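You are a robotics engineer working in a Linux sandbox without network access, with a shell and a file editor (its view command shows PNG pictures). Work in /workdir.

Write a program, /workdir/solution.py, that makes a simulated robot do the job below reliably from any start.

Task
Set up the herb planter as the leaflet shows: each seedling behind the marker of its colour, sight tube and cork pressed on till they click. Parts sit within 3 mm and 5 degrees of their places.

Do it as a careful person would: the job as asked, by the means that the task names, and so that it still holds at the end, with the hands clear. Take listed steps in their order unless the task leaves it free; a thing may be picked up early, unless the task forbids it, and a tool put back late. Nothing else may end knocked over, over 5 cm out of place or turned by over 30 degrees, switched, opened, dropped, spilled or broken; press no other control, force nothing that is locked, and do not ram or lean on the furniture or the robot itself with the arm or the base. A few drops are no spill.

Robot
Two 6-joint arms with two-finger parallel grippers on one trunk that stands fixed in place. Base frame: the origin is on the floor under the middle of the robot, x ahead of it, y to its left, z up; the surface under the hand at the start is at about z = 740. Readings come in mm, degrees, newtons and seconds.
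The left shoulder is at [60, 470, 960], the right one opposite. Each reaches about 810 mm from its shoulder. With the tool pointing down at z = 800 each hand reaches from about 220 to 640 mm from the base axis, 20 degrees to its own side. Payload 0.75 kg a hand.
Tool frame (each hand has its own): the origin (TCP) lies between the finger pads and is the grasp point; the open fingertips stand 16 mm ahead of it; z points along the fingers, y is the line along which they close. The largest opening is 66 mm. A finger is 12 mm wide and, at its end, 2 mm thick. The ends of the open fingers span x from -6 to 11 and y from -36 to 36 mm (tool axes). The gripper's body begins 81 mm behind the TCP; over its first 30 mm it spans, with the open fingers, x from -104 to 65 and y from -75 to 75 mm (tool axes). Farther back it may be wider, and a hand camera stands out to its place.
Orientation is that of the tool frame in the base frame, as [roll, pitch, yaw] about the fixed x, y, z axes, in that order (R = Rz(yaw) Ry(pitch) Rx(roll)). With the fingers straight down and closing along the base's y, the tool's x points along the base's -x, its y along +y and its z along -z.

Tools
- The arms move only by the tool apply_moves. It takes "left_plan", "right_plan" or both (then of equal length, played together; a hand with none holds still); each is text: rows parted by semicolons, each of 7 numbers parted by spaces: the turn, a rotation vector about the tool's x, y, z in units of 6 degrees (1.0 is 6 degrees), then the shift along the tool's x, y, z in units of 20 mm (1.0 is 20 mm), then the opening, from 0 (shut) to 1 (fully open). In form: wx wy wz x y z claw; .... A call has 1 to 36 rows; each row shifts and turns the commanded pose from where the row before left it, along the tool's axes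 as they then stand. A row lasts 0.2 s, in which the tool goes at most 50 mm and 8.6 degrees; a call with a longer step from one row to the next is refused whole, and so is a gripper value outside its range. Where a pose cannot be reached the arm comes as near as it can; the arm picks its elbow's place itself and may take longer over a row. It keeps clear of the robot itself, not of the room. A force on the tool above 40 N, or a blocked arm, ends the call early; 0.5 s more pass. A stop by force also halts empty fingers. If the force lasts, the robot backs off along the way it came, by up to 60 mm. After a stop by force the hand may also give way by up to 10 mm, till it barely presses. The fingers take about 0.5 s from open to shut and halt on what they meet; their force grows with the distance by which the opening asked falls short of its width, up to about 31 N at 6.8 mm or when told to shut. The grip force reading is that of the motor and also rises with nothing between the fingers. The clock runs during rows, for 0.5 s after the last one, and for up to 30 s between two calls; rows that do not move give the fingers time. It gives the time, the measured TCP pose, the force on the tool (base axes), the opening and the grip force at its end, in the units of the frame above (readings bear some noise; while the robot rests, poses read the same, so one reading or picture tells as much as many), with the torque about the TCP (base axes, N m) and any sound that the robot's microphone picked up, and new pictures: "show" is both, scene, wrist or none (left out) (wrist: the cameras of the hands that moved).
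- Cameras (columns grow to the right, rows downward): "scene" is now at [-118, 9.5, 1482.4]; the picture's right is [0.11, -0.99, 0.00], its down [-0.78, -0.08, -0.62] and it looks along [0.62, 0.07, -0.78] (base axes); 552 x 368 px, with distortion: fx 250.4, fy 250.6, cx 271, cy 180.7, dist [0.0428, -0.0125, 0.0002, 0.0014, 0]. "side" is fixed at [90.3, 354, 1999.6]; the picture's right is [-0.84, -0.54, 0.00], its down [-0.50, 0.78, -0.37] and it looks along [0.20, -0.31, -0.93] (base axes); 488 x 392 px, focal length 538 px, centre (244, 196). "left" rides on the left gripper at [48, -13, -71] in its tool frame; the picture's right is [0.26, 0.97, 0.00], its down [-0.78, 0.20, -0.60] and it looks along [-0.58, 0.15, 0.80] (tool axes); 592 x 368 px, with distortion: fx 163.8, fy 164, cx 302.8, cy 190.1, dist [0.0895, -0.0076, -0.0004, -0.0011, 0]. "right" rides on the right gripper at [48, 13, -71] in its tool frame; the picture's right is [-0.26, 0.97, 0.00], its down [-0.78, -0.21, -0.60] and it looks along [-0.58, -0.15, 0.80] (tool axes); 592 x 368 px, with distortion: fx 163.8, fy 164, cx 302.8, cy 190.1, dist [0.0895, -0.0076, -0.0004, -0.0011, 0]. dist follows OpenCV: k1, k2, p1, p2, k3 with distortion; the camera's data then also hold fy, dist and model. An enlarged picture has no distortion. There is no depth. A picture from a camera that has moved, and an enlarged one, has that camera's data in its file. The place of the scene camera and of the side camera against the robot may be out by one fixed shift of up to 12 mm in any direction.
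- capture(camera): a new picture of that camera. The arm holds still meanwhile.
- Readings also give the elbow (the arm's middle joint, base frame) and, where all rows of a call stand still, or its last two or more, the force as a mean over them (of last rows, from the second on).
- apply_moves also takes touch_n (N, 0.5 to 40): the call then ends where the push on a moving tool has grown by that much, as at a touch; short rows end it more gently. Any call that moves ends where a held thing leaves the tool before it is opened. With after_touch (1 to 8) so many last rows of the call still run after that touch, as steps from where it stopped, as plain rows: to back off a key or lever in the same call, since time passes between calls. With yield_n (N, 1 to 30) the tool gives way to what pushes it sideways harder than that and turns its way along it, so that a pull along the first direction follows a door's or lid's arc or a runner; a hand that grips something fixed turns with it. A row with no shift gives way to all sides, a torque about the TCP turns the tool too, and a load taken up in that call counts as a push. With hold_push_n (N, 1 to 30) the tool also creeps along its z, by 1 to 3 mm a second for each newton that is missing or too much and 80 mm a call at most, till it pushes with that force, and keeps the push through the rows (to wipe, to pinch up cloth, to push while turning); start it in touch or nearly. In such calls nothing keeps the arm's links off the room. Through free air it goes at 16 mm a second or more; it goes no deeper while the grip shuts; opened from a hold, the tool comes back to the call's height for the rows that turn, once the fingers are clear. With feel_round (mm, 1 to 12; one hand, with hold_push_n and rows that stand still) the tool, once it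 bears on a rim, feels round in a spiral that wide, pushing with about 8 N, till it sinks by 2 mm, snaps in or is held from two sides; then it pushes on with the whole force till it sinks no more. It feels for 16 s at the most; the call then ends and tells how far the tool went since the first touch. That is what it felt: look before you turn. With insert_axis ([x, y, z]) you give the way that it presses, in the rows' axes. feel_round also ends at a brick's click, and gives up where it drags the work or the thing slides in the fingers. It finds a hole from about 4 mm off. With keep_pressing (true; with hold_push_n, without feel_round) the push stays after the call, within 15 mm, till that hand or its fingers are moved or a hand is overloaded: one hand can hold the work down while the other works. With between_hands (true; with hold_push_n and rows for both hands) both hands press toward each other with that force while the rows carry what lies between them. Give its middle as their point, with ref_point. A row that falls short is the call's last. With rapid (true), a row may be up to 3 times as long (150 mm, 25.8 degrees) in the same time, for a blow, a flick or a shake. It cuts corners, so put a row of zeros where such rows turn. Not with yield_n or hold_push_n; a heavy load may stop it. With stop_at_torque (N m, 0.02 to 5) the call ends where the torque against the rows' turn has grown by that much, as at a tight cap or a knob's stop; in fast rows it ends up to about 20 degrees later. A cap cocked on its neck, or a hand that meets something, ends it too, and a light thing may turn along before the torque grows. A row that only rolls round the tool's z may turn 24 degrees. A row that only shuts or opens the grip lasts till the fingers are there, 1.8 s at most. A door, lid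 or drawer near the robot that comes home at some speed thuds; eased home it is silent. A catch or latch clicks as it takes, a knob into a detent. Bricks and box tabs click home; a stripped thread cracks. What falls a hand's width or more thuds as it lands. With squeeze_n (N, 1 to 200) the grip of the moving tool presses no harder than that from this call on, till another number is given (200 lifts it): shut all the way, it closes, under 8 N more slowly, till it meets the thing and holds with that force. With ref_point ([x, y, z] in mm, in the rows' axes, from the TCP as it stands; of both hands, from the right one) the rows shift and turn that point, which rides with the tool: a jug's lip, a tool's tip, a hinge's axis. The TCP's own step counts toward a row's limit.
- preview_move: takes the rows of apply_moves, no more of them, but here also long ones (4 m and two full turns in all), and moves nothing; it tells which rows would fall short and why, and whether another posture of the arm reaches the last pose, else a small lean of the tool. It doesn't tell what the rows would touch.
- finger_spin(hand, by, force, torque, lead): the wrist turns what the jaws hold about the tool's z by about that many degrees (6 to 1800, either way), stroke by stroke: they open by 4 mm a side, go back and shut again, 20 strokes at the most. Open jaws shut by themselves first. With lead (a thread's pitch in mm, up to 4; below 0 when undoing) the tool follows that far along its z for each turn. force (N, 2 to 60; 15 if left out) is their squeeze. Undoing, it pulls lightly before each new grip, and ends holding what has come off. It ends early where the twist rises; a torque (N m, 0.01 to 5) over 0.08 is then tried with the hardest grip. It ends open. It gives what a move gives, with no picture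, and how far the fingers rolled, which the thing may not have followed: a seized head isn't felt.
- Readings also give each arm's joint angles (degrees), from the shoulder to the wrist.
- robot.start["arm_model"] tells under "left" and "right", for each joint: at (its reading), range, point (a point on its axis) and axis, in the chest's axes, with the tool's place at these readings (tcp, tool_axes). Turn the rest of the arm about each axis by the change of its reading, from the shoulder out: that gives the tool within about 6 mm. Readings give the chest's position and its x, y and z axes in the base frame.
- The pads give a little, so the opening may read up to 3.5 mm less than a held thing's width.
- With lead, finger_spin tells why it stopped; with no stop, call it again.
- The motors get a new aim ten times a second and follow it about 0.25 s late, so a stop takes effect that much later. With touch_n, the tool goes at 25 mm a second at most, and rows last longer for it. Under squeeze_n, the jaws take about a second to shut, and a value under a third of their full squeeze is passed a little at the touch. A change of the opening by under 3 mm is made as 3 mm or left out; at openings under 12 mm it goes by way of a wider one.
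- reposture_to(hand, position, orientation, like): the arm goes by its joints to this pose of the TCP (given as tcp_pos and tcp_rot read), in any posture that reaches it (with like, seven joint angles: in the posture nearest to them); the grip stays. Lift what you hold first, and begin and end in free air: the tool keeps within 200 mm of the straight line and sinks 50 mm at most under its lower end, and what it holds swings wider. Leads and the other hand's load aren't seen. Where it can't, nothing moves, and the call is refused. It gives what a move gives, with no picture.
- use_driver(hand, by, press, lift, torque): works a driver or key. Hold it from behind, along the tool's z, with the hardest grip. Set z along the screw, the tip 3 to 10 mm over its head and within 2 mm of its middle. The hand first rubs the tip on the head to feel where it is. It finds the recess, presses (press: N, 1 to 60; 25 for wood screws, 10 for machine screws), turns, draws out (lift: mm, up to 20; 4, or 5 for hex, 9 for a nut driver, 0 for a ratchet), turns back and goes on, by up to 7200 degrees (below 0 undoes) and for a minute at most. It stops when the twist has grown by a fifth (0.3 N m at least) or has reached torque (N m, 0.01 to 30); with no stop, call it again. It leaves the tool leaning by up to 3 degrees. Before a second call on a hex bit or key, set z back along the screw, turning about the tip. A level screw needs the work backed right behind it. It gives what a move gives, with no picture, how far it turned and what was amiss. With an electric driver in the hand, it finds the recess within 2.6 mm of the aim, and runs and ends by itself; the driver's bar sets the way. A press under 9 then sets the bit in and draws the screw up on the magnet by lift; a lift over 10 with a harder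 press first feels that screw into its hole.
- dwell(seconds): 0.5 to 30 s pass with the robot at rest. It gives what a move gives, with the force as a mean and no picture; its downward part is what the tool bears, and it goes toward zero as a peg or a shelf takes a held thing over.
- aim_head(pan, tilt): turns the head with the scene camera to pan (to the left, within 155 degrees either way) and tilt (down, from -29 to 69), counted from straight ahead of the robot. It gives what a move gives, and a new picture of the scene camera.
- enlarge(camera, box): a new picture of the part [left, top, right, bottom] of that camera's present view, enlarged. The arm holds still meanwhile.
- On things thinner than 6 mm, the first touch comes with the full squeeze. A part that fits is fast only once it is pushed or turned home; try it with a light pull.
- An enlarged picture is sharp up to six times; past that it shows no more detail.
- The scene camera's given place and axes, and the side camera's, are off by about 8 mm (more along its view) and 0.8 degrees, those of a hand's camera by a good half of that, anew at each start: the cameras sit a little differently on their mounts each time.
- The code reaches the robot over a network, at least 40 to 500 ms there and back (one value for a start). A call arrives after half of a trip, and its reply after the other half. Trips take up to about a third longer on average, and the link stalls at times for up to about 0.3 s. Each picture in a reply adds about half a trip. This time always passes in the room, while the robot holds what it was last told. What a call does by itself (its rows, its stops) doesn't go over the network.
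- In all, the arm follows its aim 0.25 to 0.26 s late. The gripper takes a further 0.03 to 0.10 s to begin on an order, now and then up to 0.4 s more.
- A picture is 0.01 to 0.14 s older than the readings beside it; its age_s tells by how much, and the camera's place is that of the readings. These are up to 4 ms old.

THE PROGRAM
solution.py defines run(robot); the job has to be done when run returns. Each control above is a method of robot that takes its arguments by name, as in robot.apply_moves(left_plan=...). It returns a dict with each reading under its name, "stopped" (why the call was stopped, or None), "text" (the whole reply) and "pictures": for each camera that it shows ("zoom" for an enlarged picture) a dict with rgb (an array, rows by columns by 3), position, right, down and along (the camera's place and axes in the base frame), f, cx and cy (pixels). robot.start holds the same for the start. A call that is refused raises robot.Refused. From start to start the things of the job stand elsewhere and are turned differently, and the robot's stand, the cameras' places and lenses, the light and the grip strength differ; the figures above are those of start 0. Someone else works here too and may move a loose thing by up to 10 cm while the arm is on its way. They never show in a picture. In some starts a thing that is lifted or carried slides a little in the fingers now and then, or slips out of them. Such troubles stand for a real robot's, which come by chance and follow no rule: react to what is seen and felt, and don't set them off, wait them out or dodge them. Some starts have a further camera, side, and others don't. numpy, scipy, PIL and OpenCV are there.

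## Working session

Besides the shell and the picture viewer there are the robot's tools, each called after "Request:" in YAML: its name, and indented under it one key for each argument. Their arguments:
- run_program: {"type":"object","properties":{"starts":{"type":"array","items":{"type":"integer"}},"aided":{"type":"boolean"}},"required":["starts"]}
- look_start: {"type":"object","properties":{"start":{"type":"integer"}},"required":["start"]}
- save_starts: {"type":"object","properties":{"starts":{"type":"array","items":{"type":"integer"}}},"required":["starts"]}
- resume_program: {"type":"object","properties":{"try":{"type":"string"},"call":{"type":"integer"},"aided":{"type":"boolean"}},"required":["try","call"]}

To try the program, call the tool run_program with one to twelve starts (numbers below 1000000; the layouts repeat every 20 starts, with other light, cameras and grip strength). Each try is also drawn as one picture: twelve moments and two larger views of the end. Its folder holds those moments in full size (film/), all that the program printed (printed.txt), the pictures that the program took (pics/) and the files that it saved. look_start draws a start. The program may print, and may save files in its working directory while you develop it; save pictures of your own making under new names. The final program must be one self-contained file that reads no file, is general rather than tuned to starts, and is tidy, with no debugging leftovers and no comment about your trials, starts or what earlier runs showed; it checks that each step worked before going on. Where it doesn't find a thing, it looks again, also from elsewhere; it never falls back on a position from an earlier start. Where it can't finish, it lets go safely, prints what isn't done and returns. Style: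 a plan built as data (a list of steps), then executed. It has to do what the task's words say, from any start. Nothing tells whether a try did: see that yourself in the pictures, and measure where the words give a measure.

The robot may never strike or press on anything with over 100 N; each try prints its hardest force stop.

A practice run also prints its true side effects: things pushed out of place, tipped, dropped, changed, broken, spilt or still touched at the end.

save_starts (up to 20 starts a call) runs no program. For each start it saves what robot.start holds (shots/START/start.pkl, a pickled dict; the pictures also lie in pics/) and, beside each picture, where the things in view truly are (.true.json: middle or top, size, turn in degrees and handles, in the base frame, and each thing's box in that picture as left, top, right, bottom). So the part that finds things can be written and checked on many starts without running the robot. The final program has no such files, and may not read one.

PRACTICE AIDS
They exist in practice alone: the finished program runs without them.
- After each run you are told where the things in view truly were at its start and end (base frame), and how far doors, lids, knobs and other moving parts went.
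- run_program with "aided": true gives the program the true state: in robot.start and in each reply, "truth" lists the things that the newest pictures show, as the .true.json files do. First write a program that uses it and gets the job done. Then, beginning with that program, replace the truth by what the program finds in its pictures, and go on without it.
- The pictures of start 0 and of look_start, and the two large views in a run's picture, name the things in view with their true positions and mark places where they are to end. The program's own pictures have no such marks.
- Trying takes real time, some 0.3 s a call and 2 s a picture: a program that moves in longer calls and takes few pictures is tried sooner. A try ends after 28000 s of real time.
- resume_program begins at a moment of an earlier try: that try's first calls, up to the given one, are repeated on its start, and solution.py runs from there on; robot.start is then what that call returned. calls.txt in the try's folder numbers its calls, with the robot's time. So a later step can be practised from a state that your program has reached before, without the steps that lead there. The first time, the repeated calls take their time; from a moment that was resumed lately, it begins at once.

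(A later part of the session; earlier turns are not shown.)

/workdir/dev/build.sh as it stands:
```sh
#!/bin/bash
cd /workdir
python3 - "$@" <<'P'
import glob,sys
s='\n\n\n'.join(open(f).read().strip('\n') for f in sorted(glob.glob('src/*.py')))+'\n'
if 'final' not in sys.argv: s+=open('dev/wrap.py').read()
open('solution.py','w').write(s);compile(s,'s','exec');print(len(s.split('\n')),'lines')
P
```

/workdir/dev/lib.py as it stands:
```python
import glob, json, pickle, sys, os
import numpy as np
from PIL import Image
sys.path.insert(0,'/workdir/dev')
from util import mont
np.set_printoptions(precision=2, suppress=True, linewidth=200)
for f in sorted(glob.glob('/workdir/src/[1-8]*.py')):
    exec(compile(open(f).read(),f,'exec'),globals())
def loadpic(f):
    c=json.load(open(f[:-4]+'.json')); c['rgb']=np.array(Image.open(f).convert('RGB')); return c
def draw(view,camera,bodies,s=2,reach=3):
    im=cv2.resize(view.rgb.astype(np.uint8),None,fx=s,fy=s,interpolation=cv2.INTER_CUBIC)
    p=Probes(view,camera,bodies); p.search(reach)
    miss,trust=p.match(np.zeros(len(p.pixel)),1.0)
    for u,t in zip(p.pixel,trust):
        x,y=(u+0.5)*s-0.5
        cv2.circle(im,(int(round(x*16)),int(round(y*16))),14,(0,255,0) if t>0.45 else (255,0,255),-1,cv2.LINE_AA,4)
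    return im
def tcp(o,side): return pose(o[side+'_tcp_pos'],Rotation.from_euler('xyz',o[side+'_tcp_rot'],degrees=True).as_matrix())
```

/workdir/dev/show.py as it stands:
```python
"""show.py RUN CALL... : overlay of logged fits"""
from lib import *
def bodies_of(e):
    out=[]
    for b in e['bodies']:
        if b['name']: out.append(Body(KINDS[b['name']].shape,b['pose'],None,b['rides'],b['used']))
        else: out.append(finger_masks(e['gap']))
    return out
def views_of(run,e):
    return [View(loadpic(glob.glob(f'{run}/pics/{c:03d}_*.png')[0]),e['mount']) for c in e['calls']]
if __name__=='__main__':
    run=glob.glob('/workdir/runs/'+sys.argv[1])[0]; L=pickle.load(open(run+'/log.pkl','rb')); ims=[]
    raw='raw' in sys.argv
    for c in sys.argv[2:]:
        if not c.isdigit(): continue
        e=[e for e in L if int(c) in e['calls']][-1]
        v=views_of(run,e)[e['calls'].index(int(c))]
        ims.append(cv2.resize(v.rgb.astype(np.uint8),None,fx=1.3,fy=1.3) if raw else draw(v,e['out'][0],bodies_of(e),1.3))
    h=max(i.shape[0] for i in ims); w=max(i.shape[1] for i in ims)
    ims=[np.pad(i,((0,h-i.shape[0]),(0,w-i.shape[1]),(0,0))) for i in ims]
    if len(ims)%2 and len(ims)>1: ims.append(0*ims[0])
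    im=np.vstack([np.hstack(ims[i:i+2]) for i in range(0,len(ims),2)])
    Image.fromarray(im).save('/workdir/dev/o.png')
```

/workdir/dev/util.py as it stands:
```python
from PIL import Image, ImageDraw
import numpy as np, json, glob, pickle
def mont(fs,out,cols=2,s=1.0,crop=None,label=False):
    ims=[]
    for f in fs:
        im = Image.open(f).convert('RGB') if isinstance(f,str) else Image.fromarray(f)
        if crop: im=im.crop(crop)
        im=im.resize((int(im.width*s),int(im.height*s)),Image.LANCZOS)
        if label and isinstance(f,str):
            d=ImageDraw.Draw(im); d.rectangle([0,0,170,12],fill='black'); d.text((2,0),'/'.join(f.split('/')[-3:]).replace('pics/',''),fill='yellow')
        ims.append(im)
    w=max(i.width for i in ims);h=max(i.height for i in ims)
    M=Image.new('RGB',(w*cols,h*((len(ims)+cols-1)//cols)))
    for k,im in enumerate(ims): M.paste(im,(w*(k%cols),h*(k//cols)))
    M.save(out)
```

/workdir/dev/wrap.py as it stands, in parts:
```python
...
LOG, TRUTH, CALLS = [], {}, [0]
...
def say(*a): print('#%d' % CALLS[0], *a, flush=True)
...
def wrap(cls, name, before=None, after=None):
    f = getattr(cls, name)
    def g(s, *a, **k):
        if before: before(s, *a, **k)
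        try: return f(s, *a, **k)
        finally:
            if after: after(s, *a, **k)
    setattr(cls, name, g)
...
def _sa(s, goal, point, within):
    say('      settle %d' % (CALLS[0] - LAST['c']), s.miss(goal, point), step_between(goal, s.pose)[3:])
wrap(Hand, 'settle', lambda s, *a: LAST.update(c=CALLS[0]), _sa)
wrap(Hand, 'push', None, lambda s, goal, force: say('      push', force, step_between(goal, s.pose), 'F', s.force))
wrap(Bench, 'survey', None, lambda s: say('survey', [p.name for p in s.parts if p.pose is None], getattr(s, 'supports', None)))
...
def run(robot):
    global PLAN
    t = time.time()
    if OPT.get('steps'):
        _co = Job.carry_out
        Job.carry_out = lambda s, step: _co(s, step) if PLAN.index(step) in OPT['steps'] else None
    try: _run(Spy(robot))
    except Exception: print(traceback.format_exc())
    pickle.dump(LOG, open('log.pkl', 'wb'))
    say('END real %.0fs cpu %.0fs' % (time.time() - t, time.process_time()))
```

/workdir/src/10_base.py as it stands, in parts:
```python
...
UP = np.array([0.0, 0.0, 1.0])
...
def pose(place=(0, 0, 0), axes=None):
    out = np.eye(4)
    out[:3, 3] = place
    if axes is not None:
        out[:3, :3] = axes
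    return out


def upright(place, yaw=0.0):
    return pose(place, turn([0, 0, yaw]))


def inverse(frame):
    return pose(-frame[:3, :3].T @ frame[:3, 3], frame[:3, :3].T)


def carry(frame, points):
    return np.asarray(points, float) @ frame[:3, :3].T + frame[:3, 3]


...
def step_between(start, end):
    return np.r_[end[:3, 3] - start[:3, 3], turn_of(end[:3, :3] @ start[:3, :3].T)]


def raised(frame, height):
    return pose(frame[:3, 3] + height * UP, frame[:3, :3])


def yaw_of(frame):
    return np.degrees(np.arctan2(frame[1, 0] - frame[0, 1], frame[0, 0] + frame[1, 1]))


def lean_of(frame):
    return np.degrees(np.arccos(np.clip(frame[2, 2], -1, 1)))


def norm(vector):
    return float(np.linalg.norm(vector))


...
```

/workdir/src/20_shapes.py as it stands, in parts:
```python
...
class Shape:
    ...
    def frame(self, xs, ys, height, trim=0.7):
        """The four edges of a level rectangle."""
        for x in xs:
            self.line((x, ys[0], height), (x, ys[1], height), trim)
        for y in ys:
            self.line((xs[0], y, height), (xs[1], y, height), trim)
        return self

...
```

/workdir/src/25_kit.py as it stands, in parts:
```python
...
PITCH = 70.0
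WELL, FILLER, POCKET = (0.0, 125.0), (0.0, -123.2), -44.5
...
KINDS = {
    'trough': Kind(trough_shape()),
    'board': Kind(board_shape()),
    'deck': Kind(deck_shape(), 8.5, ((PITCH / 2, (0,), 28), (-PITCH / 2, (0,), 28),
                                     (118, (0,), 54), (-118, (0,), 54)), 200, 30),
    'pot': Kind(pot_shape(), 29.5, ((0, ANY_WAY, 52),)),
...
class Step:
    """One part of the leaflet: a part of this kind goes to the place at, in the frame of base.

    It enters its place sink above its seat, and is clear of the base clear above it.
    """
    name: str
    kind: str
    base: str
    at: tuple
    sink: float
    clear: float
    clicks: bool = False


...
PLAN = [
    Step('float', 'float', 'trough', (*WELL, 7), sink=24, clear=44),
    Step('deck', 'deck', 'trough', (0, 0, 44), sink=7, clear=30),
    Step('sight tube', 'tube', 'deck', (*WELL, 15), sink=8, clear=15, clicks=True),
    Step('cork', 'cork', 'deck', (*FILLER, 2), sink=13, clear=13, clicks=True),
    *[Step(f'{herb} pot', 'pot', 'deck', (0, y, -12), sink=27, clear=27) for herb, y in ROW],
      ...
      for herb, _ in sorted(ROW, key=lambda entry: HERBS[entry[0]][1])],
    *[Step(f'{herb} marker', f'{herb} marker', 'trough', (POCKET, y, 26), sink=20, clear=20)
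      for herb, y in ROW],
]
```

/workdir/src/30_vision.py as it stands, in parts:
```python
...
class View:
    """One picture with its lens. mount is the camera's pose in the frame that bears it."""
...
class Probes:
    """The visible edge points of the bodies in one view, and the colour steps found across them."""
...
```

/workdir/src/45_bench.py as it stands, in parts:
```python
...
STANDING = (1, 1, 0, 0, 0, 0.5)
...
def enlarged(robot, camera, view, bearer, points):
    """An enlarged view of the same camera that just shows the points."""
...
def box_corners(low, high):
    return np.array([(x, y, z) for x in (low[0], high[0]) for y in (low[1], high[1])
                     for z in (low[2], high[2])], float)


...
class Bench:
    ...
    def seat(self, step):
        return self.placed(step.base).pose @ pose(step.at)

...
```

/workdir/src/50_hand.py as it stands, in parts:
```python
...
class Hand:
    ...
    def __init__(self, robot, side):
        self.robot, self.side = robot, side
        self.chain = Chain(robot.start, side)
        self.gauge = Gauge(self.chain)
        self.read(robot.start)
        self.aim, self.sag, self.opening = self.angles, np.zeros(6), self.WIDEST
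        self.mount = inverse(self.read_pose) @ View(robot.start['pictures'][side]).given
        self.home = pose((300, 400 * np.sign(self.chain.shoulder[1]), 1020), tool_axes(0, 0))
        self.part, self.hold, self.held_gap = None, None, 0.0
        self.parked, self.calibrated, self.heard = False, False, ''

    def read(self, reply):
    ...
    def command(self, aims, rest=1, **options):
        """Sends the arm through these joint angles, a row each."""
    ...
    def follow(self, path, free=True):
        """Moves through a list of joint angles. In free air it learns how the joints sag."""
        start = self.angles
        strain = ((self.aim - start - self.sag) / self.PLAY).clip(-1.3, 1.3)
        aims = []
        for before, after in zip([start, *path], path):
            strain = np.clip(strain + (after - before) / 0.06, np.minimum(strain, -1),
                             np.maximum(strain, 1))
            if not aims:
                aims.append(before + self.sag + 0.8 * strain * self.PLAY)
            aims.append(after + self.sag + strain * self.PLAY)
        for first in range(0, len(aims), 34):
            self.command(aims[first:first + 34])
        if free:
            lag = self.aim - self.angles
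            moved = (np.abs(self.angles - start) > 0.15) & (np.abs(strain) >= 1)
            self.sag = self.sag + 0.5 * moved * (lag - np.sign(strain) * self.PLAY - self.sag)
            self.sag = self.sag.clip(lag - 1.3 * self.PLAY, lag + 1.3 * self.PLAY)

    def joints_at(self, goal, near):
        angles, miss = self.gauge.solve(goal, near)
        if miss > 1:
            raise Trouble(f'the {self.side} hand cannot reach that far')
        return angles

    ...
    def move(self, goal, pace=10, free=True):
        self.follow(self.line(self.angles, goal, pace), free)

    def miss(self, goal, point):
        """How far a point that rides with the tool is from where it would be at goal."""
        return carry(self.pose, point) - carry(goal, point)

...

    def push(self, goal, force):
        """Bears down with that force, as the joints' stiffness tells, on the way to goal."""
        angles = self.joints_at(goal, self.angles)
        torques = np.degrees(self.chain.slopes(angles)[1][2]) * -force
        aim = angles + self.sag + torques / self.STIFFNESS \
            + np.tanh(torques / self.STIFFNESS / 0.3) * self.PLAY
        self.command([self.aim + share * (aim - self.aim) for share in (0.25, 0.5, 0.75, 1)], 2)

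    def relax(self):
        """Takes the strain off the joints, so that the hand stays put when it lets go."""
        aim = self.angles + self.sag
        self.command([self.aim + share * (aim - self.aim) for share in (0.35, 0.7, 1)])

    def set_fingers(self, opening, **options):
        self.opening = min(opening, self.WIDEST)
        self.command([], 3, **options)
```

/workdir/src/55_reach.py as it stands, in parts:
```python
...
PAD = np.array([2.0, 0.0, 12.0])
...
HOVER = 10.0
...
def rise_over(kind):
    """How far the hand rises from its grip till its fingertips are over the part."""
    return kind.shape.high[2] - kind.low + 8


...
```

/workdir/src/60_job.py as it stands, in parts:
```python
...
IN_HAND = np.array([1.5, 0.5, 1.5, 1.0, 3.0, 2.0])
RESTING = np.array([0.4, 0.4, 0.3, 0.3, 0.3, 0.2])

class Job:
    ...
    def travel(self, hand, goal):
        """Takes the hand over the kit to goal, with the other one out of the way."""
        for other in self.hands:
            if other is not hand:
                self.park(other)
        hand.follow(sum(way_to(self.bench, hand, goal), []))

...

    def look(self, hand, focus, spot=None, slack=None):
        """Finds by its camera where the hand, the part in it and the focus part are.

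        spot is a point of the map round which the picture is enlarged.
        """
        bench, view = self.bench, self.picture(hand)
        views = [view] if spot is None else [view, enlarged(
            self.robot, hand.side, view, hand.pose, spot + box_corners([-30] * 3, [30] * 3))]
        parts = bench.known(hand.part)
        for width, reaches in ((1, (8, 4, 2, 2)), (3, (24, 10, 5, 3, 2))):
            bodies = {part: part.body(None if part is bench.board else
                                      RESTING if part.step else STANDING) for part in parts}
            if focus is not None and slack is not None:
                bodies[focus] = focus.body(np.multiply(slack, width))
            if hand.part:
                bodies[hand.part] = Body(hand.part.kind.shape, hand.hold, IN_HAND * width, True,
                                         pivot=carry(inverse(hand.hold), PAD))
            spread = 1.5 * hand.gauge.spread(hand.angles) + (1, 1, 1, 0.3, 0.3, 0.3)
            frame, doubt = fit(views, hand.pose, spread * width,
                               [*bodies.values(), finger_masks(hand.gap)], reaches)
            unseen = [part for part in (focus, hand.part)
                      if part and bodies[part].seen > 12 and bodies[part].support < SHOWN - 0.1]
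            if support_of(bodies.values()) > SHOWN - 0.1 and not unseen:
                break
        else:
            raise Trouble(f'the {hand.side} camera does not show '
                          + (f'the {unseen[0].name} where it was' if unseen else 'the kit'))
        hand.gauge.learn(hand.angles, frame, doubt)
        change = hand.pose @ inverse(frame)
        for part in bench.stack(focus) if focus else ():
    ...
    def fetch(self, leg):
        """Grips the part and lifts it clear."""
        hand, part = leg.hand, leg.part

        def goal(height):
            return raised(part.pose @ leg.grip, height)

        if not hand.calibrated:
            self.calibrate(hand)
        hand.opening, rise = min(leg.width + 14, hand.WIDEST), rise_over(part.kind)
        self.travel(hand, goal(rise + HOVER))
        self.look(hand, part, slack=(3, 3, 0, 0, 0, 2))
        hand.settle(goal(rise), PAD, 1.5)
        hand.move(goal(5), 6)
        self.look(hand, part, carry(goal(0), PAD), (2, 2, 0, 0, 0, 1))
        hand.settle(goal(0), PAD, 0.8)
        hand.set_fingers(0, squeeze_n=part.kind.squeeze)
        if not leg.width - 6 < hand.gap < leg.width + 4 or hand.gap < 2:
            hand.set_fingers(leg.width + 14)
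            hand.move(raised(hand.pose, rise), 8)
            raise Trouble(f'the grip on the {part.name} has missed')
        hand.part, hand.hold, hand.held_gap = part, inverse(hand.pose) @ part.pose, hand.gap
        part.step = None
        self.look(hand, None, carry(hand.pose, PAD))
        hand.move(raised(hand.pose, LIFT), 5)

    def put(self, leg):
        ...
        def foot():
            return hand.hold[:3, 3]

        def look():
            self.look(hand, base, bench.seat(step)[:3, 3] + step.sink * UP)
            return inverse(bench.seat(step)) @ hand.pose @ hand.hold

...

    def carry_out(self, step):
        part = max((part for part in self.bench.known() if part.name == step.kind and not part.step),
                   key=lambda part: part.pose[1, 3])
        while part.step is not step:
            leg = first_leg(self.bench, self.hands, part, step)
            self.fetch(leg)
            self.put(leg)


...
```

```bash
cd /workdir && ls runs/017_start0/pics/*.png | xargs -n1 basename | tr '\n' ' '; echo; head -30 runs/017_start0/calls.txt | cut -c1-150; tail -12 runs/017_start0/calls.txt | cut -c1-150
```

```text
000_left.png 000_right.png 000_scene.png 000_side.png 004_scene.png 005_zoom.png 006_scene.png 007_zoom.png 008_zoom.png 012_left.png 018_right.png 022_left.png 028_left.png 029_zoom.png 034_left.png 035_zoom.png 039_left.png 040_zoom.png 046_left.png 047_zoom.png 052_left.png 053_zoom.png 058_left.png 059_zoom.png 062_left.png 065_left.png 066_zoom.png 071_left.png 072_zoom.png 076_left.png 077_zoom.png 083_left.png 084_zoom.png 088_left.png 089_zoom.png 094_left.png 095_zoom.png 098_left.png 102_left.png 103_zoom.png 107_left.png 108_zoom.png 112_left.png 113_zoom.png 122_left.png 123_zoom.png 132_left.png 133_zoom.png 142_left.png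 143_zoom.png 146_left.png 149_left.png 150_zoom.png 153_left.png 154_zoom.png 158_left.png 159_zoom.png 163_left.png 164_zoom.png 169_left.png 170_zoom.png 174_left.png 175_zoom.png 179_right.png 185_right.png 186_zoom.png 195_right.png 196_zoom.png 200_right.png 201_zoom.png 209_right.png 210_zoom.png 219_right.png 220_zoom.png 222_right.png 223_zoom.png 
1 2.8 s apply_moves
2 5.4 s apply_moves
3 6.7 s aim_head
4 7.7 s enlarge
5 8.9 s capture
6 9.1 s enlarge
7 9.2 s enlarge
8 24.4 s apply_moves
9 28.2 s apply_moves
10 28.4 s capture
11 31.6 s apply_moves
12 35.5 s apply_moves
13 39.4 s apply_moves
14 39.5 s capture
15 46.1 s apply_moves
16 51.0 s apply_moves
17 51.2 s capture
18 53.3 s apply_moves
19 54.5 s apply_moves
20 56.3 s apply_moves
21 56.5 s capture
22 56.6 s enlarge
23 59.3 s apply_moves
24 60.5 s apply_moves
25 62.5 s apply_moves
26 62.7 s capture
27 62.9 s enlarge
28 66.4 s apply_moves
29 69.1 s apply_moves
30 69.3 s capture
181 290.1 s apply_moves
182 291.4 s apply_moves
183 292.6 s apply_moves
184 293.8 s apply_moves
185 295.1 s apply_moves
186 296.3 s apply_moves
187 298.5 s apply_moves
188 298.7 s capture
189 298.9 s enlarge
190 301.6 s apply_moves
191 301.7 s capture
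192 301.9 s enlarge
```

```bash
cd /workdir/dev && python3 - <<'E'
s=open('show.py').read()
s=s.replace("""def views_of(run,e):
    return [View(loadpic(glob.glob(f'{run}/pics/{c:03d}_*.png')[0]),e['mount']) for c in e['calls']]""",
"""def picmap(run):
    cs=[int(l.split()[0]) for l in open(run+'/calls.txt') if l.split() and l.split()[-1] in('aim_head','capture','enlarge')]
    ps=sorted((p for p in glob.glob(run+'/pics/*.png') if not os.path.basename(p).startswith('000')),key=lambda p:int(os.path.basename(p).split('_')[0]))
    return dict(zip(cs,ps))
def views_of(run,e):
    m=picmap(run)
    return [View(loadpic(m[c]),e['mount']) for c in e['calls']]""")
open('show.py','w').write(s)
E
python3 show.py 017_start0 158 167 180 189
```

```text
(no output)
```

View /workdir/dev/o.png

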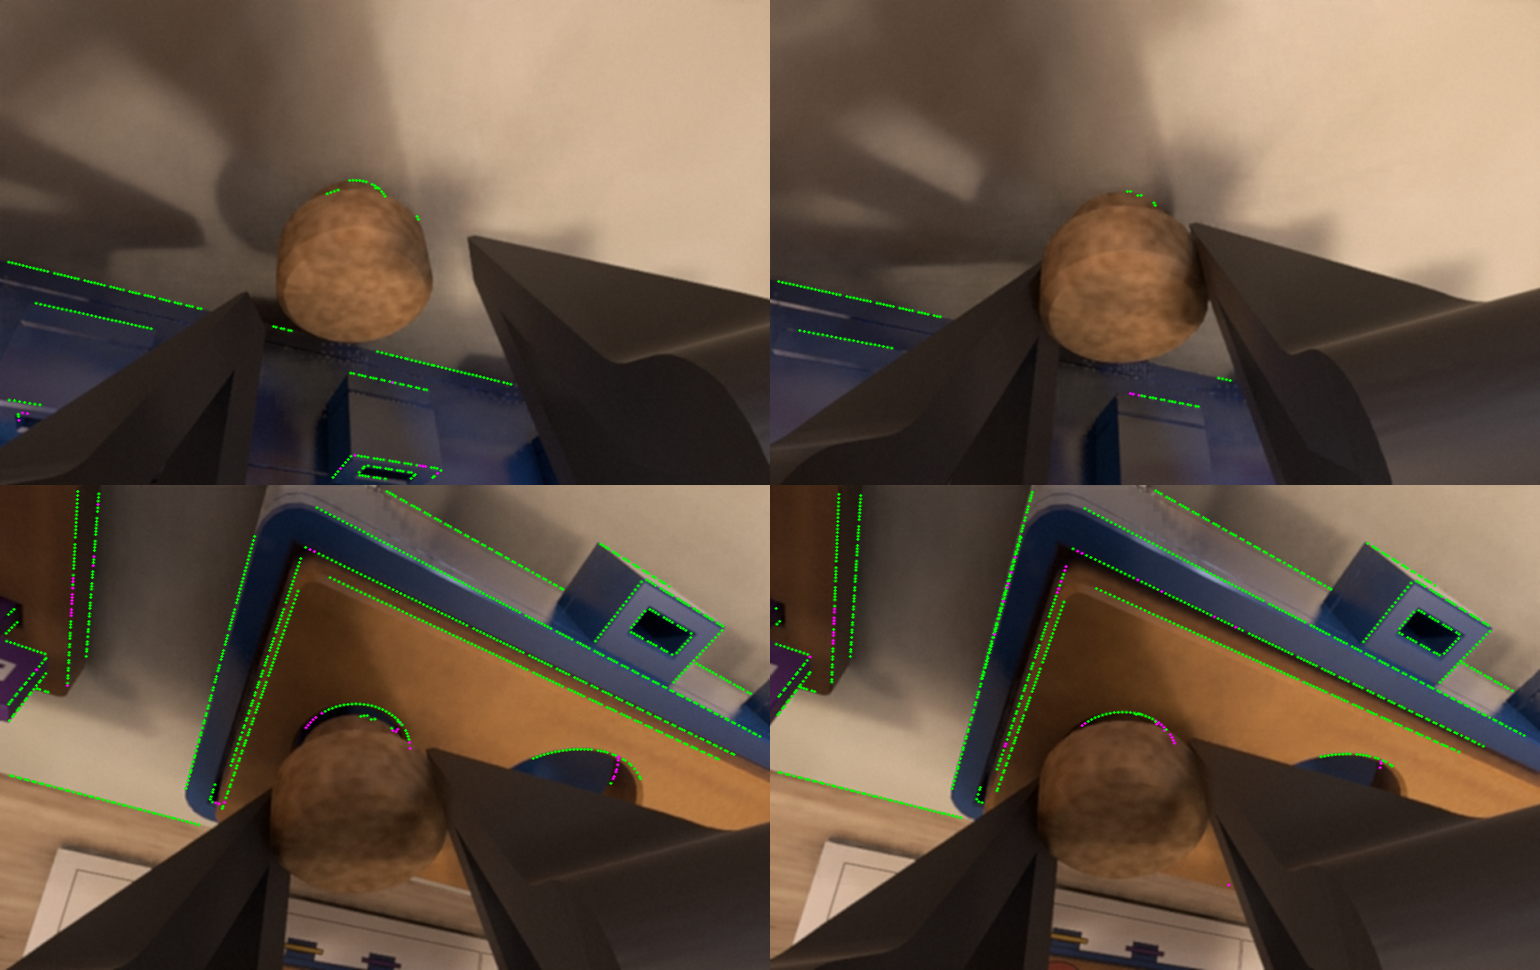

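```bash
cd /workdir/dev && cat > t20.py <<'E'
from show import *
run='/workdir/runs/017_start0'; L=pickle.load(open(run+'/log.pkl','rb'))
for c in (148,158):
    e=[e for e in L if c in e['calls']][-1]
    for b in e['bodies']: print(b['name'],b['pose'][:3,3],np.linalg.det(b['pose'][:3,:3]),lean_of(b['pose']),b['seen'])
    v=views_of(run,e)[1]; B=bodies_of(e); k=[b for b in B if b.shape is KINDS['cork'].shape]
    print('alone',len(Probes(v,e['out'][0],k).pixel), [ (i,(Probes(v,e['out'][0],k+[b]).body==0).sum()) for i,b in enumerate(B)])
    print(v.mount)
E
python3 t20.py
```

```text
trough [505.7    0.35 752.  ] 0.9999999999476706 0.0 207
board [425.18  -1.54 752.  ] 0.9999999999999993 2.561320938754782e-06 0
deck [504.81  -0.42 795.96] 0.9999989759755634 2.064065653546844 126
pot [299.99 110.   752.  ] 0.9999999999999997 0.0 0
pot [300.48  26.88 752.  ] 1.0 0.0 0
pot [299.52 193.14 752.  ] 1.0 0.0 0
basil seedling [ 302.26 -120.64  752.  ] 1.0 0.0 0
chives seedling [ 302.74 -190.96  752.  ] 1.0000000000000007 0.0 0
parsley seedling [301.92 -50.41 752.  ] 1.0000000000000004 0.0 0
basil marker [ 526.96 -205.83  752.  ] 1.0000000000000002 2.091309789151873e-06 0
chives marker [ 387.14 -207.03  752.  ] 0.9999999999999986 3.078324659199975e-06 0
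parsley marker [ 457.3  -206.58  752.  ] 0.9999999999999993 2.4148365394514667e-06 0
float [504.59 124.06 760.15] 0.999999999941883 3.868193636564967 0
tube [502.42 125.79 803.64] 0.9999709957928256 3.894236455568097 0
cork [424.32 -22.66 753.73] 0.9800526468413298 8.42974689666082 120
None [0. 0. 0.] 1.0 0.0 0
alone 60 [(0, np.int64(60)), (1, np.int64(60)), (2, np.int64(60)), (3, np.int64(60)), (4, np.int64(60)), (5, np.int64(60)), (6, np.int64(60)), (7, np.int64(60)), (8, np.int64(60)), (9, np.int64(60)), (10, np.int64(60)), (11, np.int64(60)), (12, np.int64(60)), (13, np.int64(60)), (14, np.int64(60)), (15, np.int64(60))]
[[  0.26  -0.78  -0.57  46.82]
 [  0.97   0.21   0.15 -10.92]
 [  0.    -0.59   0.8  -67.72]
 [  0.     0.     0.     1.  ]]
trough [506.27  -0.78 752.  ] 0.9999999999476714 0.0 486
board [425.18  -1.54 752.  ] 0.9999999999999993 2.561320938754782e-06 0
deck [504.62  -0.22 795.76] 0.9999989759755626 1.616178550154813 161
pot [299.99 110.   752.  ] 0.9999999999999997 0.0 0
pot [300.48  26.88 752.  ] 1.0 0.0 0
pot [299.52 193.14 752.  ] 1.0 0.0 0
basil seedling [ 302.26 -120.64  752.  ] 1.0 0.0 0
chives seedling [ 302.74 -190.96  752.  ] 1.0000000000000007 0.0 0
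parsley seedling [301.92 -50.41 752.  ] 1.0000000000000004 0.0 0
basil marker [ 526.96 -205.83  752.  ] 1.0000000000000002 2.091309789151873e-06 0
chives marker [ 387.14 -207.03  752.  ] 0.9999999999999986 3.078324659199975e-06 0
parsley marker [ 457.3  -206.58  752.  ] 0.9999999999999993 2.4148365394514667e-06 0
float [504.59 124.06 760.15] 0.999999999941883 3.868193636564967 0
tube [502.49 125.72 803.55] 0.9999709957928254 3.9536283591234405 10
cork [425.82 -24.57 753.73] 0.8341509586360345 24.674475443212412 36
None [0. 0. 0.] 1.0 0.0 0
alone 31 [(0, np.int64(31)), (1, np.int64(20)), (2, np.int64(31)), (3, np.int64(31)), (4, np.int64(31)), (5, np.int64(31)), (6, np.int64(31)), (7, np.int64(31)), (8, np.int64(31)), (9, np.int64(31)), (10, np.int64(31)), (11, np.int64(31)), (12, np.int64(31)), (13, np.int64(31)), (14, np.int64(31)), (15, np.int64(31))]
[[ -0.27  -0.77  -0.58  51.51]
 [  0.96  -0.22  -0.16  14.9 ]
 [ -0.    -0.6    0.8  -74.8 ]
 [  0.     0.     0.     1.  ]]
```

```bash
cd /workdir && python3 - <<'E'
s=open('src/10_base.py').read()
s=s.replace("""    return pose(-frame[:3, :3].T @ frame[:3, 3], frame[:3, :3].T)
""","""    return np.linalg.inv(frame)
""")
open('src/10_base.py','w').write(s)
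E
grep -v '^\.$' runs/017_start1/printed.txt | cut -c1-200 | grep -A40 'FETCH deck' | head -32; echo; grep -v '^\.$' runs/017_start3/printed.txt | cut -c1-200 | grep -A8 'FETCH deck'; python3 -c "
import json
for t in json.load(open('shots/0/pics/000_scene.true.json')): print(t)" | cut -c1-260
```

```text
#47 FETCH deck [407.1   6.5 752. ] -> deck left cost 1.0 h-0 t20 y35 t 88.4
#49     fit left d=[ 2.1  0.7 -0.2 -0.1 -1.1 -0. ] sup 0.91 | deck [ 0.6 -0.1  0.   0.  -0.   0.3] 794/0.88
#51       settle 2 [1.3 0.5 0.3] [-0.1  0.1  0.1]
#54     fit left d=[ 0.3 -0.4 -0.3  0.   0.3  0.1] sup 0.91 | deck [ 0.9 -0.2  0.   0.  -0.   0.2] 1312/0.90
#55       settle 1 [-0.1  0.1 -0.6] [ 0.2 -0.1 -0. ]
#58     fit left d=[-1.3 -1.   1.   0.1 -0.5  0. ] sup 0.96 | deck [-0.  -0.4  0.1 -0.2 -0.3  0.1] 869/0.94
#59 PUT deck gap 28.9
#62     fit left d=[-1.3 -0.2 -0.2  0.4  0.2 -0.2] sup 0.84 | trough [ 0.1 -0.2 -0.  -0.   0.  -0.2] 402/0.85 | deck [ 0.1 -0.2 -1.  -0.4 -0.6 -0.1] 689/0.85
#62       off seat [-1.1  3.9 36.9  1.1  0.1  0.7] gap 28.9 F [-5.5  6.  -0.7]
#68       settle 6 [ 0.6 -1.3  0.6] [-0.1 -0.2 -0.1]
#71     fit left d=[-1.2 -1.4  1.8  0.3 -0.4  0.2] sup 0.89 | trough [ 0.2  1.   0.   0.   0.  -0.1] 156/0.81 | deck [ 0.1 -0.1  0.7  0.5  0.7  0.1] 807/0.93
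#71       off seat [ 4.1 -1.4 14.8 -0.4  0.5  0.1] gap 28.5 F [0.9 0.1 0.7]
#77       settle 6 [-1.1 -4.4 -0.8] [0.1 0.  0.4]
#80     fit left d=[-1.   2.1 -0.8 -1.   0.3 -0.3] sup 0.85 | trough [ 0.3 -1.2 -0.  -0.  -0.   0.1] 76/0.26 | deck [-0.1 -0.1 -0.1 -1.   0.4  0.3] 1009/0.90
#80     fit left d=[ 1.7 -5.2 -0.9 -1.9 -0.3 -1.9] sup 0.86 | trough [-0.   0.  -0.  -0.   0.   0.1] 61/0.34 | deck [-0.1 -0.1 -0.  -1.   0.5  0.3] 1000/0.91
#80       off seat [ 0.6 -5.8  9.4 -0.4 -0.5  0.2] gap 28.9 F [-2.4  1.3 11. ]
Traceback (most recent call last):
  File "solution.py", line 1589, in run
    try: _run(Spy(robot))
         ~~~~^^^^^^^^^^^^
  File "solution.py", line 1514, in run
    job.carry_out(step)
    ~~~~~~~~~~~~~^^^^^^
  File "solution.py", line 1505, in carry_out
    self.put(leg)
    ~~~~~~~~^^^^^
  File "solution.py", line 1559, in g
    try: return f(s, *a, **k)
                ~^^^^^^^^^^^^
  File "solution.py", line 1485, in put
    if look()[2, 3] < min(step.sink - 2, 6) or not step.sink:
       ~~~~^^

#47 FETCH deck [392.5 -49.6 752. ] -> deck right cost 1.3 h-0 t10 y-35 t 88.4
#50     fit right d=[-1.7  0.2 -0.3  0.2 -0.2 -0.3] sup 0.92 | deck [-0.3  0.2  0.  -0.  -0.   0. ] 594/0.91
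#54       settle 4 [0.5 1.3 0.6] [ 0.3 -0.1  0.1]
#57     fit right d=[-0.5  0.7  0.2  0.1  0.  -0. ] sup 0.89 | deck [ 0.3  0.3  0.  -0.  -0.  -0.2] 1265/0.90
#59       settle 2 [ 0.7  0.3 -0.1] [-0.   0.1 -0.2]
Traceback (most recent call last):
  File "solution.py", line 1589, in run
    try: _run(Spy(robot))
         ~~~~^^^^^^^^^^^^
time_s
things
```

```bash
cd /workdir && python3 -c "
import json
for t in json.load(open('shots/0/pics/000_scene.true.json'))['things']: print(t)" | cut -c1-260; cd dev; python3 show.py 017_start1 58 62 71 80; tail -4 ../runs/017_start3/calls.txt; ls ../runs/017_start3 ../runs/017_start3/film
```

```text
{'name': 'level float', 'centre': [390.0, 195.0, 785.0], 'size': [20.0, 20.0, 66.0], 'yaw': -90.0, 'tilt': 0, 'foot_top_z': [752.0, 818.0], 'box': [230, 181, 236, 195]}
{'name': 'bamboo deck', 'centre': [394.0, -5.0, 763.0], 'size': [290.0, 60.0, 23.0], 'yaw': -90.0, 'tilt': 0, 'foot_top_z': [752.0, 775.0], 'box': [247, 185, 333, 209]}
{'name': 'slotted plant pot', 'centre': [305.0, 190.0, 771.0], 'size': [52.0, 52.0, 38.0], 'yaw': -90.0, 'tilt': 0, 'foot_top_z': [752.0, 790.0], 'box': [220, 202, 237, 220]}
{'name': 'basil seedling', 'centre': [305.0, -123.0, 790.0], 'size': [33.0, 33.0, 77.0], 'yaw': -90.0, 'tilt': 0, 'foot_top_z': [752.0, 829.0], 'box': [320, 207, 334, 228]}
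{'name': 'basil marker', 'centre': [530.0, -210.0, 779.0], 'size': [36.0, 4.0, 54.0], 'yaw': -90.0, 'tilt': 0, 'foot_top_z': [752.0, 806.0], 'box': [344, 163, 355, 171]}
{'name': 'slotted plant pot', 'centre': [305.0, 107.0, 771.0], 'size': [52.0, 52.0, 38.0], 'yaw': -90.0, 'tilt': 0, 'foot_top_z': [752.0, 790.0], 'box': [246, 205, 262, 222]}
{'name': 'chives seedling', 'centre': [305.0, -193.0, 797.0], 'size': [33.0, 33.0, 90.0], 'yaw': -90.0, 'tilt': 0, 'foot_top_z': [752.0, 842.0], 'box': [342, 210, 358, 230]}
{'name': 'chives marker', 'centre': [390.0, -210.0, 779.0], 'size': [36.0, 4.0, 54.0], 'yaw': -90.0, 'tilt': 0, 'foot_top_z': [752.0, 806.0], 'box': [347, 194, 360, 202]}
{'name': 'slotted plant pot', 'centre': [305.0, 24.0, 771.0], 'size': [52.0, 52.0, 38.0], 'yaw': -90.0, 'tilt': 0, 'foot_top_z': [752.0, 790.0], 'box': [272, 207, 288, 225]}
{'name': 'parsley seedling', 'centre': [305.0, -53.0, 787.0], 'size': [33.0, 33.0, 70.0], 'yaw': -90.0, 'tilt': 0, 'foot_top_z': [752.0, 822.0], 'box': [299, 207, 310, 225]}
{'name': 'parsley marker', 'centre': [460.0, -210.0, 779.0], 'size': [36.0, 4.0, 54.0], 'yaw': -90.0, 'tilt': 0, 'foot_top_z': [752.0, 806.0], 'box': [345, 178, 357, 186]}
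{'name': 'clear sight tube', 'centre': [535.0, 195.0, 774.0], 'size': [26.0, 26.0, 45.0], 'yaw': -90.0, 'tilt': 0, 'foot_top_z': [752.0, 797.0], 'box': [236, 154, 244, 166]}
{'name': 'cork stopper', 'centre': [465.0, 197.0, 765.0], 'size': [32.0, 32.0, 26.0], 'yaw': -90.0, 'tilt': 0, 'foot_top_z': [752.0, 778.0], 'box': [231, 170, 241, 180]}
{'name': 'potting board', 'centre': [430.0, -5.0, 754.0], 'size': [470.0, 340.0, 28.0], 'yaw': -90.0, 'tilt': 0, 'foot_top_z': [740.0, 768.0], 'box': [215, 151, 363, 242]}
{'name': 'blue planter trough', 'centre': [503.0, -5.0, 777.0], 'size': [304.0, 88.0, 51.0], 'yaw': -90.0, 'tilt': 0, 'foot_top_z': [752.0, 803.0], 'box': [250, 154, 336, 184]}
{'name': 'knurled gland nut', 'centre': [333.0, -325.0, 747.0], 'size': [38.0, 38.0, 15.0], 'yaw': -90.0, 'tilt': 0, 'foot_top_z': [740.0, 755.0], 'box': [380, 217, 394, 230]}
59 109.4 s apply_moves
60 110.8 s apply_moves
61 112.2 s apply_moves
62 113.9 s apply_moves
../runs/017_start3:
calls.txt
film
film.png
log.pkl
pics
printed.txt
solution.py

../runs/017_start3/film:
00_0s.png
01_7s.png
02_9s.png
03_33s.png
04_50s.png
05_55s.png
06_68s.png
07_74s.png
08_85s.png
09_100s.png
10_105s.png
11_114s.png
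```

View /workdir/dev/o.png

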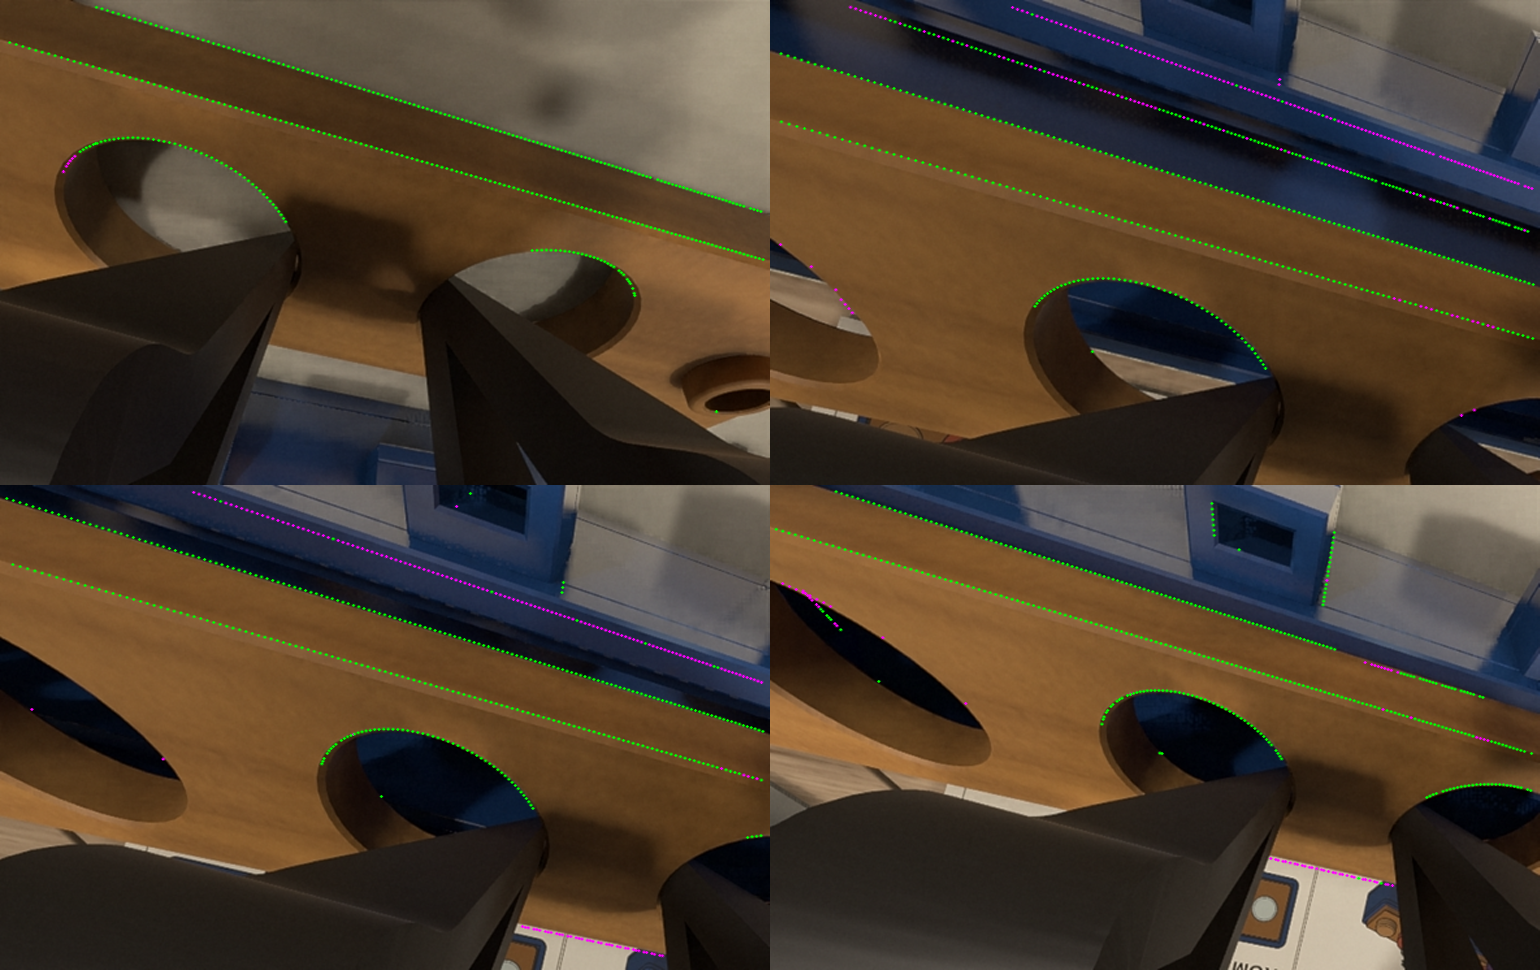

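```bash
cd /workdir/dev; python3 show.py 017_start3 56 57; python3 -c "
from util import *
mont(['o.png','../runs/017_start3/film/11_114s.png'],'o.png',1,0.8)"; tail -12 ../runs/017_start3/printed.txt | grep -v '^\.$'; grep -v '^\.$' ../runs/017_start3/printed.txt | tail -4
```

```text
#62 END real 139s cpu 34s
<run_path>.Trouble: the grip on the deck has missed


#62 END real 139s cpu 34s
```

View /workdir/dev/o.png

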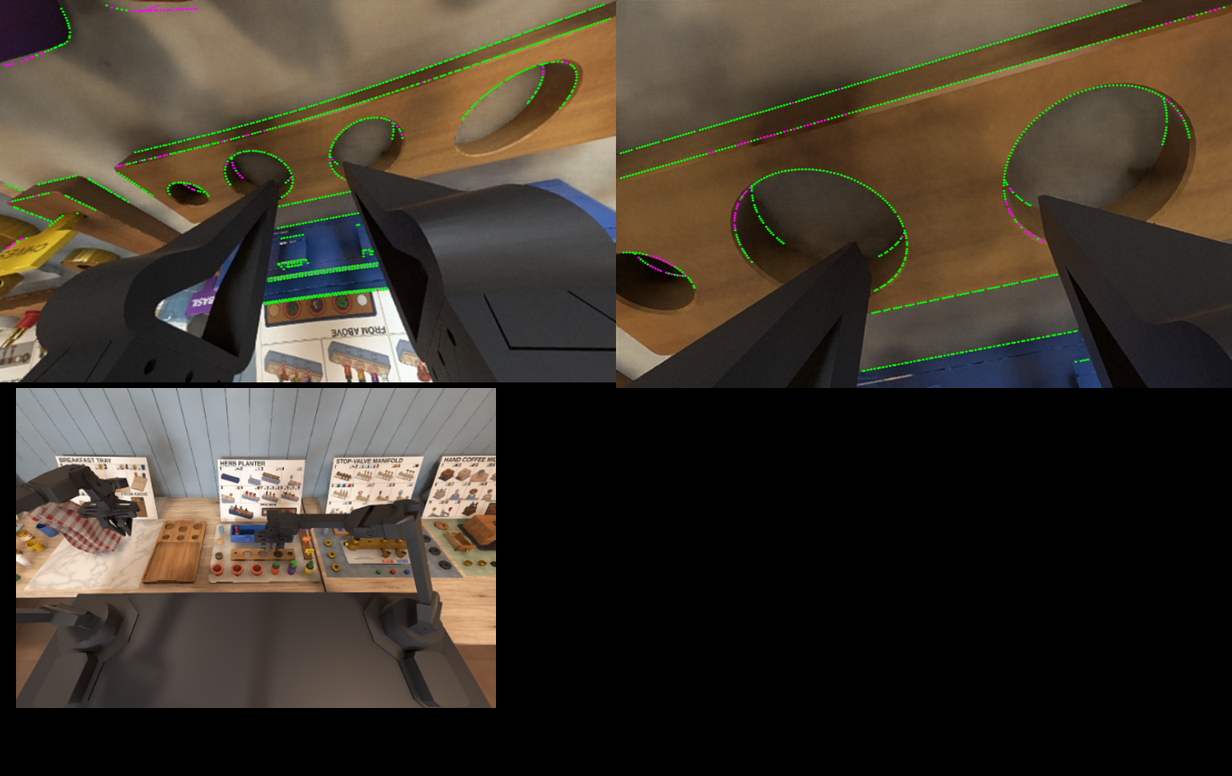

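```bash
cd /workdir && python3 - <<'E'
import re
s=open('src/50_hand.py').read()
s=s.replace("""        self.aim, self.sag, self.opening = self.angles, np.zeros(6), self.WIDEST
""","""        self.aim, self.opening = self.angles, self.WIDEST
        self.sag, self.strain = np.zeros(6), np.zeros(6)
""")
s=s.replace("""            self.command(aims[first:first + 34])
        if free:""","""            self.command(aims[first:first + 34])
        self.strain = strain.clip(-1, 1)
        if free:""")
a=s.index("    def miss(self, goal, point):"); b=s.index("    def push(self, goal, force):")
s=s[:a]+'''    def inch(self, change, rows=1):
        """Turns the joints a little further, taking up the play of those that turn back."""
        way = np.where(np.abs(change) > 0.012, np.sign(change), self.strain)
        aim, self.strain = self.aim + 0.8 * (way - self.strain) * self.PLAY, way
        self.command([aim + change * (row + 1) / rows for row in range(rows)])

    def lower(self, depth):
        goal = raised(self.pose, -depth)
        self.inch(self.joints_at(goal, self.angles) - self.angles, int(abs(depth) / 3) + 1)

    def miss(self, goal, point):
        """The step that would bring the tool to goal, about a point that rides with it."""
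        return step_between(self.pose @ pose(point), goal @ pose(point))

    def settle(self, goal, point, within):
        """Brings the riding point within that much of the upright line through its goal.

        Small misses are trimmed away without turning back the shoulder or the elbow.
        """
        weight = 1 / np.array([0.3, 0.3, 1.0, 0.4, 0.4, 0.2])
        for _ in range(8):
            miss = self.miss(goal, point)
            if norm(miss[:2]) < within and -1 < miss[2] < 2 and abs(miss[5]) < within / 2 \\
                    and norm(miss[3:5]) < 1.5:
                break
            if norm(miss[:2]) > 4 or miss[2] > 2 or norm(miss[3:]) > 1.5:
                self.move(raised(goal, 2))
                continue
            slopes = self.chain.slopes(self.angles + self.gauge.joints)[1]
            lever = self.pose[:3, :3] @ point
            slopes[:3] += np.radians(np.cross(slopes[3:].T, lever)).T
            free = np.ones(6)
            for _ in range(3):
                change = np.linalg.lstsq(slopes * free * weight[:, None], miss * weight, 1e-6)[0]
                free[1:3] *= change[1:3] * self.strain[1:3] >= 0
            self.inch(change)

'''+s[b:]
open('src/50_hand.py','w').write(s)

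s=open('src/25_kit.py').read()
s=s.replace("""    It enters its place sink above its seat, and is clear of the base clear above it.
""","""    It enters its place sink above its seat, and is clear of the base clear above it. It has to be
    aimed within play. sights are points of the base to look at, where the part hides its place.
""").replace("""    clicks: bool = False
""","""    play: float = 1.0
    clicks: bool = False
    sights: tuple = ()
""")
s=s.replace("sink=7, clear=30),","sink=7, clear=30, play=0.4,\n         sights=((-40, PITCH, 50), (-40, -PITCH, 50))),")
s=s.replace("(*WELL, 15), sink=8, clear=15, clicks=True)","(*WELL, 16), sink=7, clear=14, play=0.6, clicks=True)")
s=s.replace("sink=13, clear=13, clicks=True)","sink=13, clear=13, play=0.6, clicks=True)")
s=s.replace("sink=20, clear=20)\n","sink=20, clear=20,\n           play=0.3)")
s=s.replace("play=0.3)      for herb","play=0.3) for herb")
open('src/25_kit.py','w').write(s)

s=open('src/60_job.py').read()
s=s.replace("RESTING = np.array([0.4, 0.4, 0.3, 0.3, 0.3, 0.2])","RESTING = (0.4, 0.4, 0, 0, 0, 0.2)")
s=s.replace('''    def look(self, hand, focus, spot=None, slack=None):''','''    def look(self, hand, focus, spots=(), slack=None):''')
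s=s.replace("""        spot is a point of the map round which the picture is enlarged.""","""        The picture is enlarged round each of the spots. With slack, the focus part has to show.""")
s=s.replace("""        views = [view] if spot is None else [view, enlarged(
            self.robot, hand.side, view, hand.pose, spot + box_corners([-30] * 3, [30] * 3))]
""","""        views = [view] + [enlarged(self.robot, hand.side, view, hand.pose,
                                   spot + box_corners([-30] * 3, [30] * 3)) for spot in spots]
""")
s=s.replace("for part in (focus, hand.part)\n","for part in (slack and focus, hand.part)\n")
a=s.index("        self.travel(hand, goal(rise + HOVER))"); b=s.index("        hand.set_fingers(0, squeeze")
s=s[:a]+'''        self.travel(hand, goal(rise + HOVER))
        self.look(hand, part, slack=(3, 3, 0, 0, 0, 2))
        hand.settle(goal(rise), PAD, 1.5)
        hand.move(goal(6), 6)
        self.look(hand, part, [carry(goal(0), PAD)], (2, 2, 0, 0, 0, 1))
        hand.settle(goal(0), PAD, 0.8)
'''+s[b:]
s=s.replace("self.look(hand, None, carry(hand.pose, PAD))","self.look(hand, None, [carry(hand.pose, PAD)])")
a=s.index("        def look():"); b=s.index("    def carry_out")
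s=s[:a]+'''        def height():
            return (inverse(bench.seat(step)) @ hand.pose @ hand.hold)[2, 3]

        def look(slack=None):
            sights = step.sights or [step.at + step.sink * UP]
            self.look(hand, base, carry(base.pose, sights), slack)

        self.travel(hand, goal(step.clear + HOVER))
        look(STANDING)
        hand.heard = ''
        if step.clear > step.sink + 5:
            hand.settle(goal(step.clear + 4), foot(), 1.0)
        for _ in range(6):
            hand.move(goal(step.sink + 6), 5)
            look()
            hand.settle(goal(step.sink + 3.5), foot(), step.play)
            hand.lower(height() - step.sink + 4)
            look()
            if height() < step.sink - 2 or not step.sink:
                break
            hand.move(goal(step.sink + 10), 5)
        hand.lower(height() + 2)
        look()
        for force in (8, 12, 16, 20, 24, 28) if step.clicks else ():
            if 'snap' in hand.heard or height() < -4:
                break
            hand.push(goal(height()), force)
        hand.relax()
        look()
        part.pose, hand.part = hand.pose @ hand.hold, None
        hand.set_fingers(leg.width + 8)
        hand.move(raised(hand.pose, rise_over(part.kind)), 5)
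        part.step = step if step in PLAN else None
        self.look(hand, part, [part.pose[:3, 3]], (1.5, 1.5, 1.5, 2, 2, 1))
        off = inverse(bench.seat(step)) @ part.pose
        part.pose = bench.seat(step) @ upright(off[:3, 3] * (1, 1, 0), yaw_of(off))

'''+s[b:]
open('src/60_job.py','w').write(s)

s=open('dev/wrap.py').read()
s=s.replace("s.miss(goal, point), step_between(goal, s.pose)[3:])","s.miss(goal, point))")
s=s.replace("wrap(Hand, 'push'","""wrap(Hand, 'set_fingers', None, lambda s, o, **k: o == 0 and say('      shut', s.gap))
wrap(Hand, 'lower', lambda s, d: LAST.update(p=s.pose), lambda s, d: say('      lower %.1f' % d, step_between(LAST['p'], s.pose), 'F', s.force))
wrap(Hand, 'push'""")
s=s.replace("    pickle.dump(LOG","    for q in TRUTH.get('now') or (): print(q['name'], q['centre'], q['yaw'], q['tilt'], q['foot_top_z'])\n    pickle.dump(LOG")
open('dev/wrap.py','w').write(s)
E
grep -n -A3 "marker', f" src/25_kit.py; dev/build.sh
```

```text
156:    *[Step(f'{herb} marker', f'{herb} marker', 'trough', (POCKET, y, 26), sink=20, clear=20,
157-           play=0.3) for herb, y in ROW],
158-]
1637 lines
```

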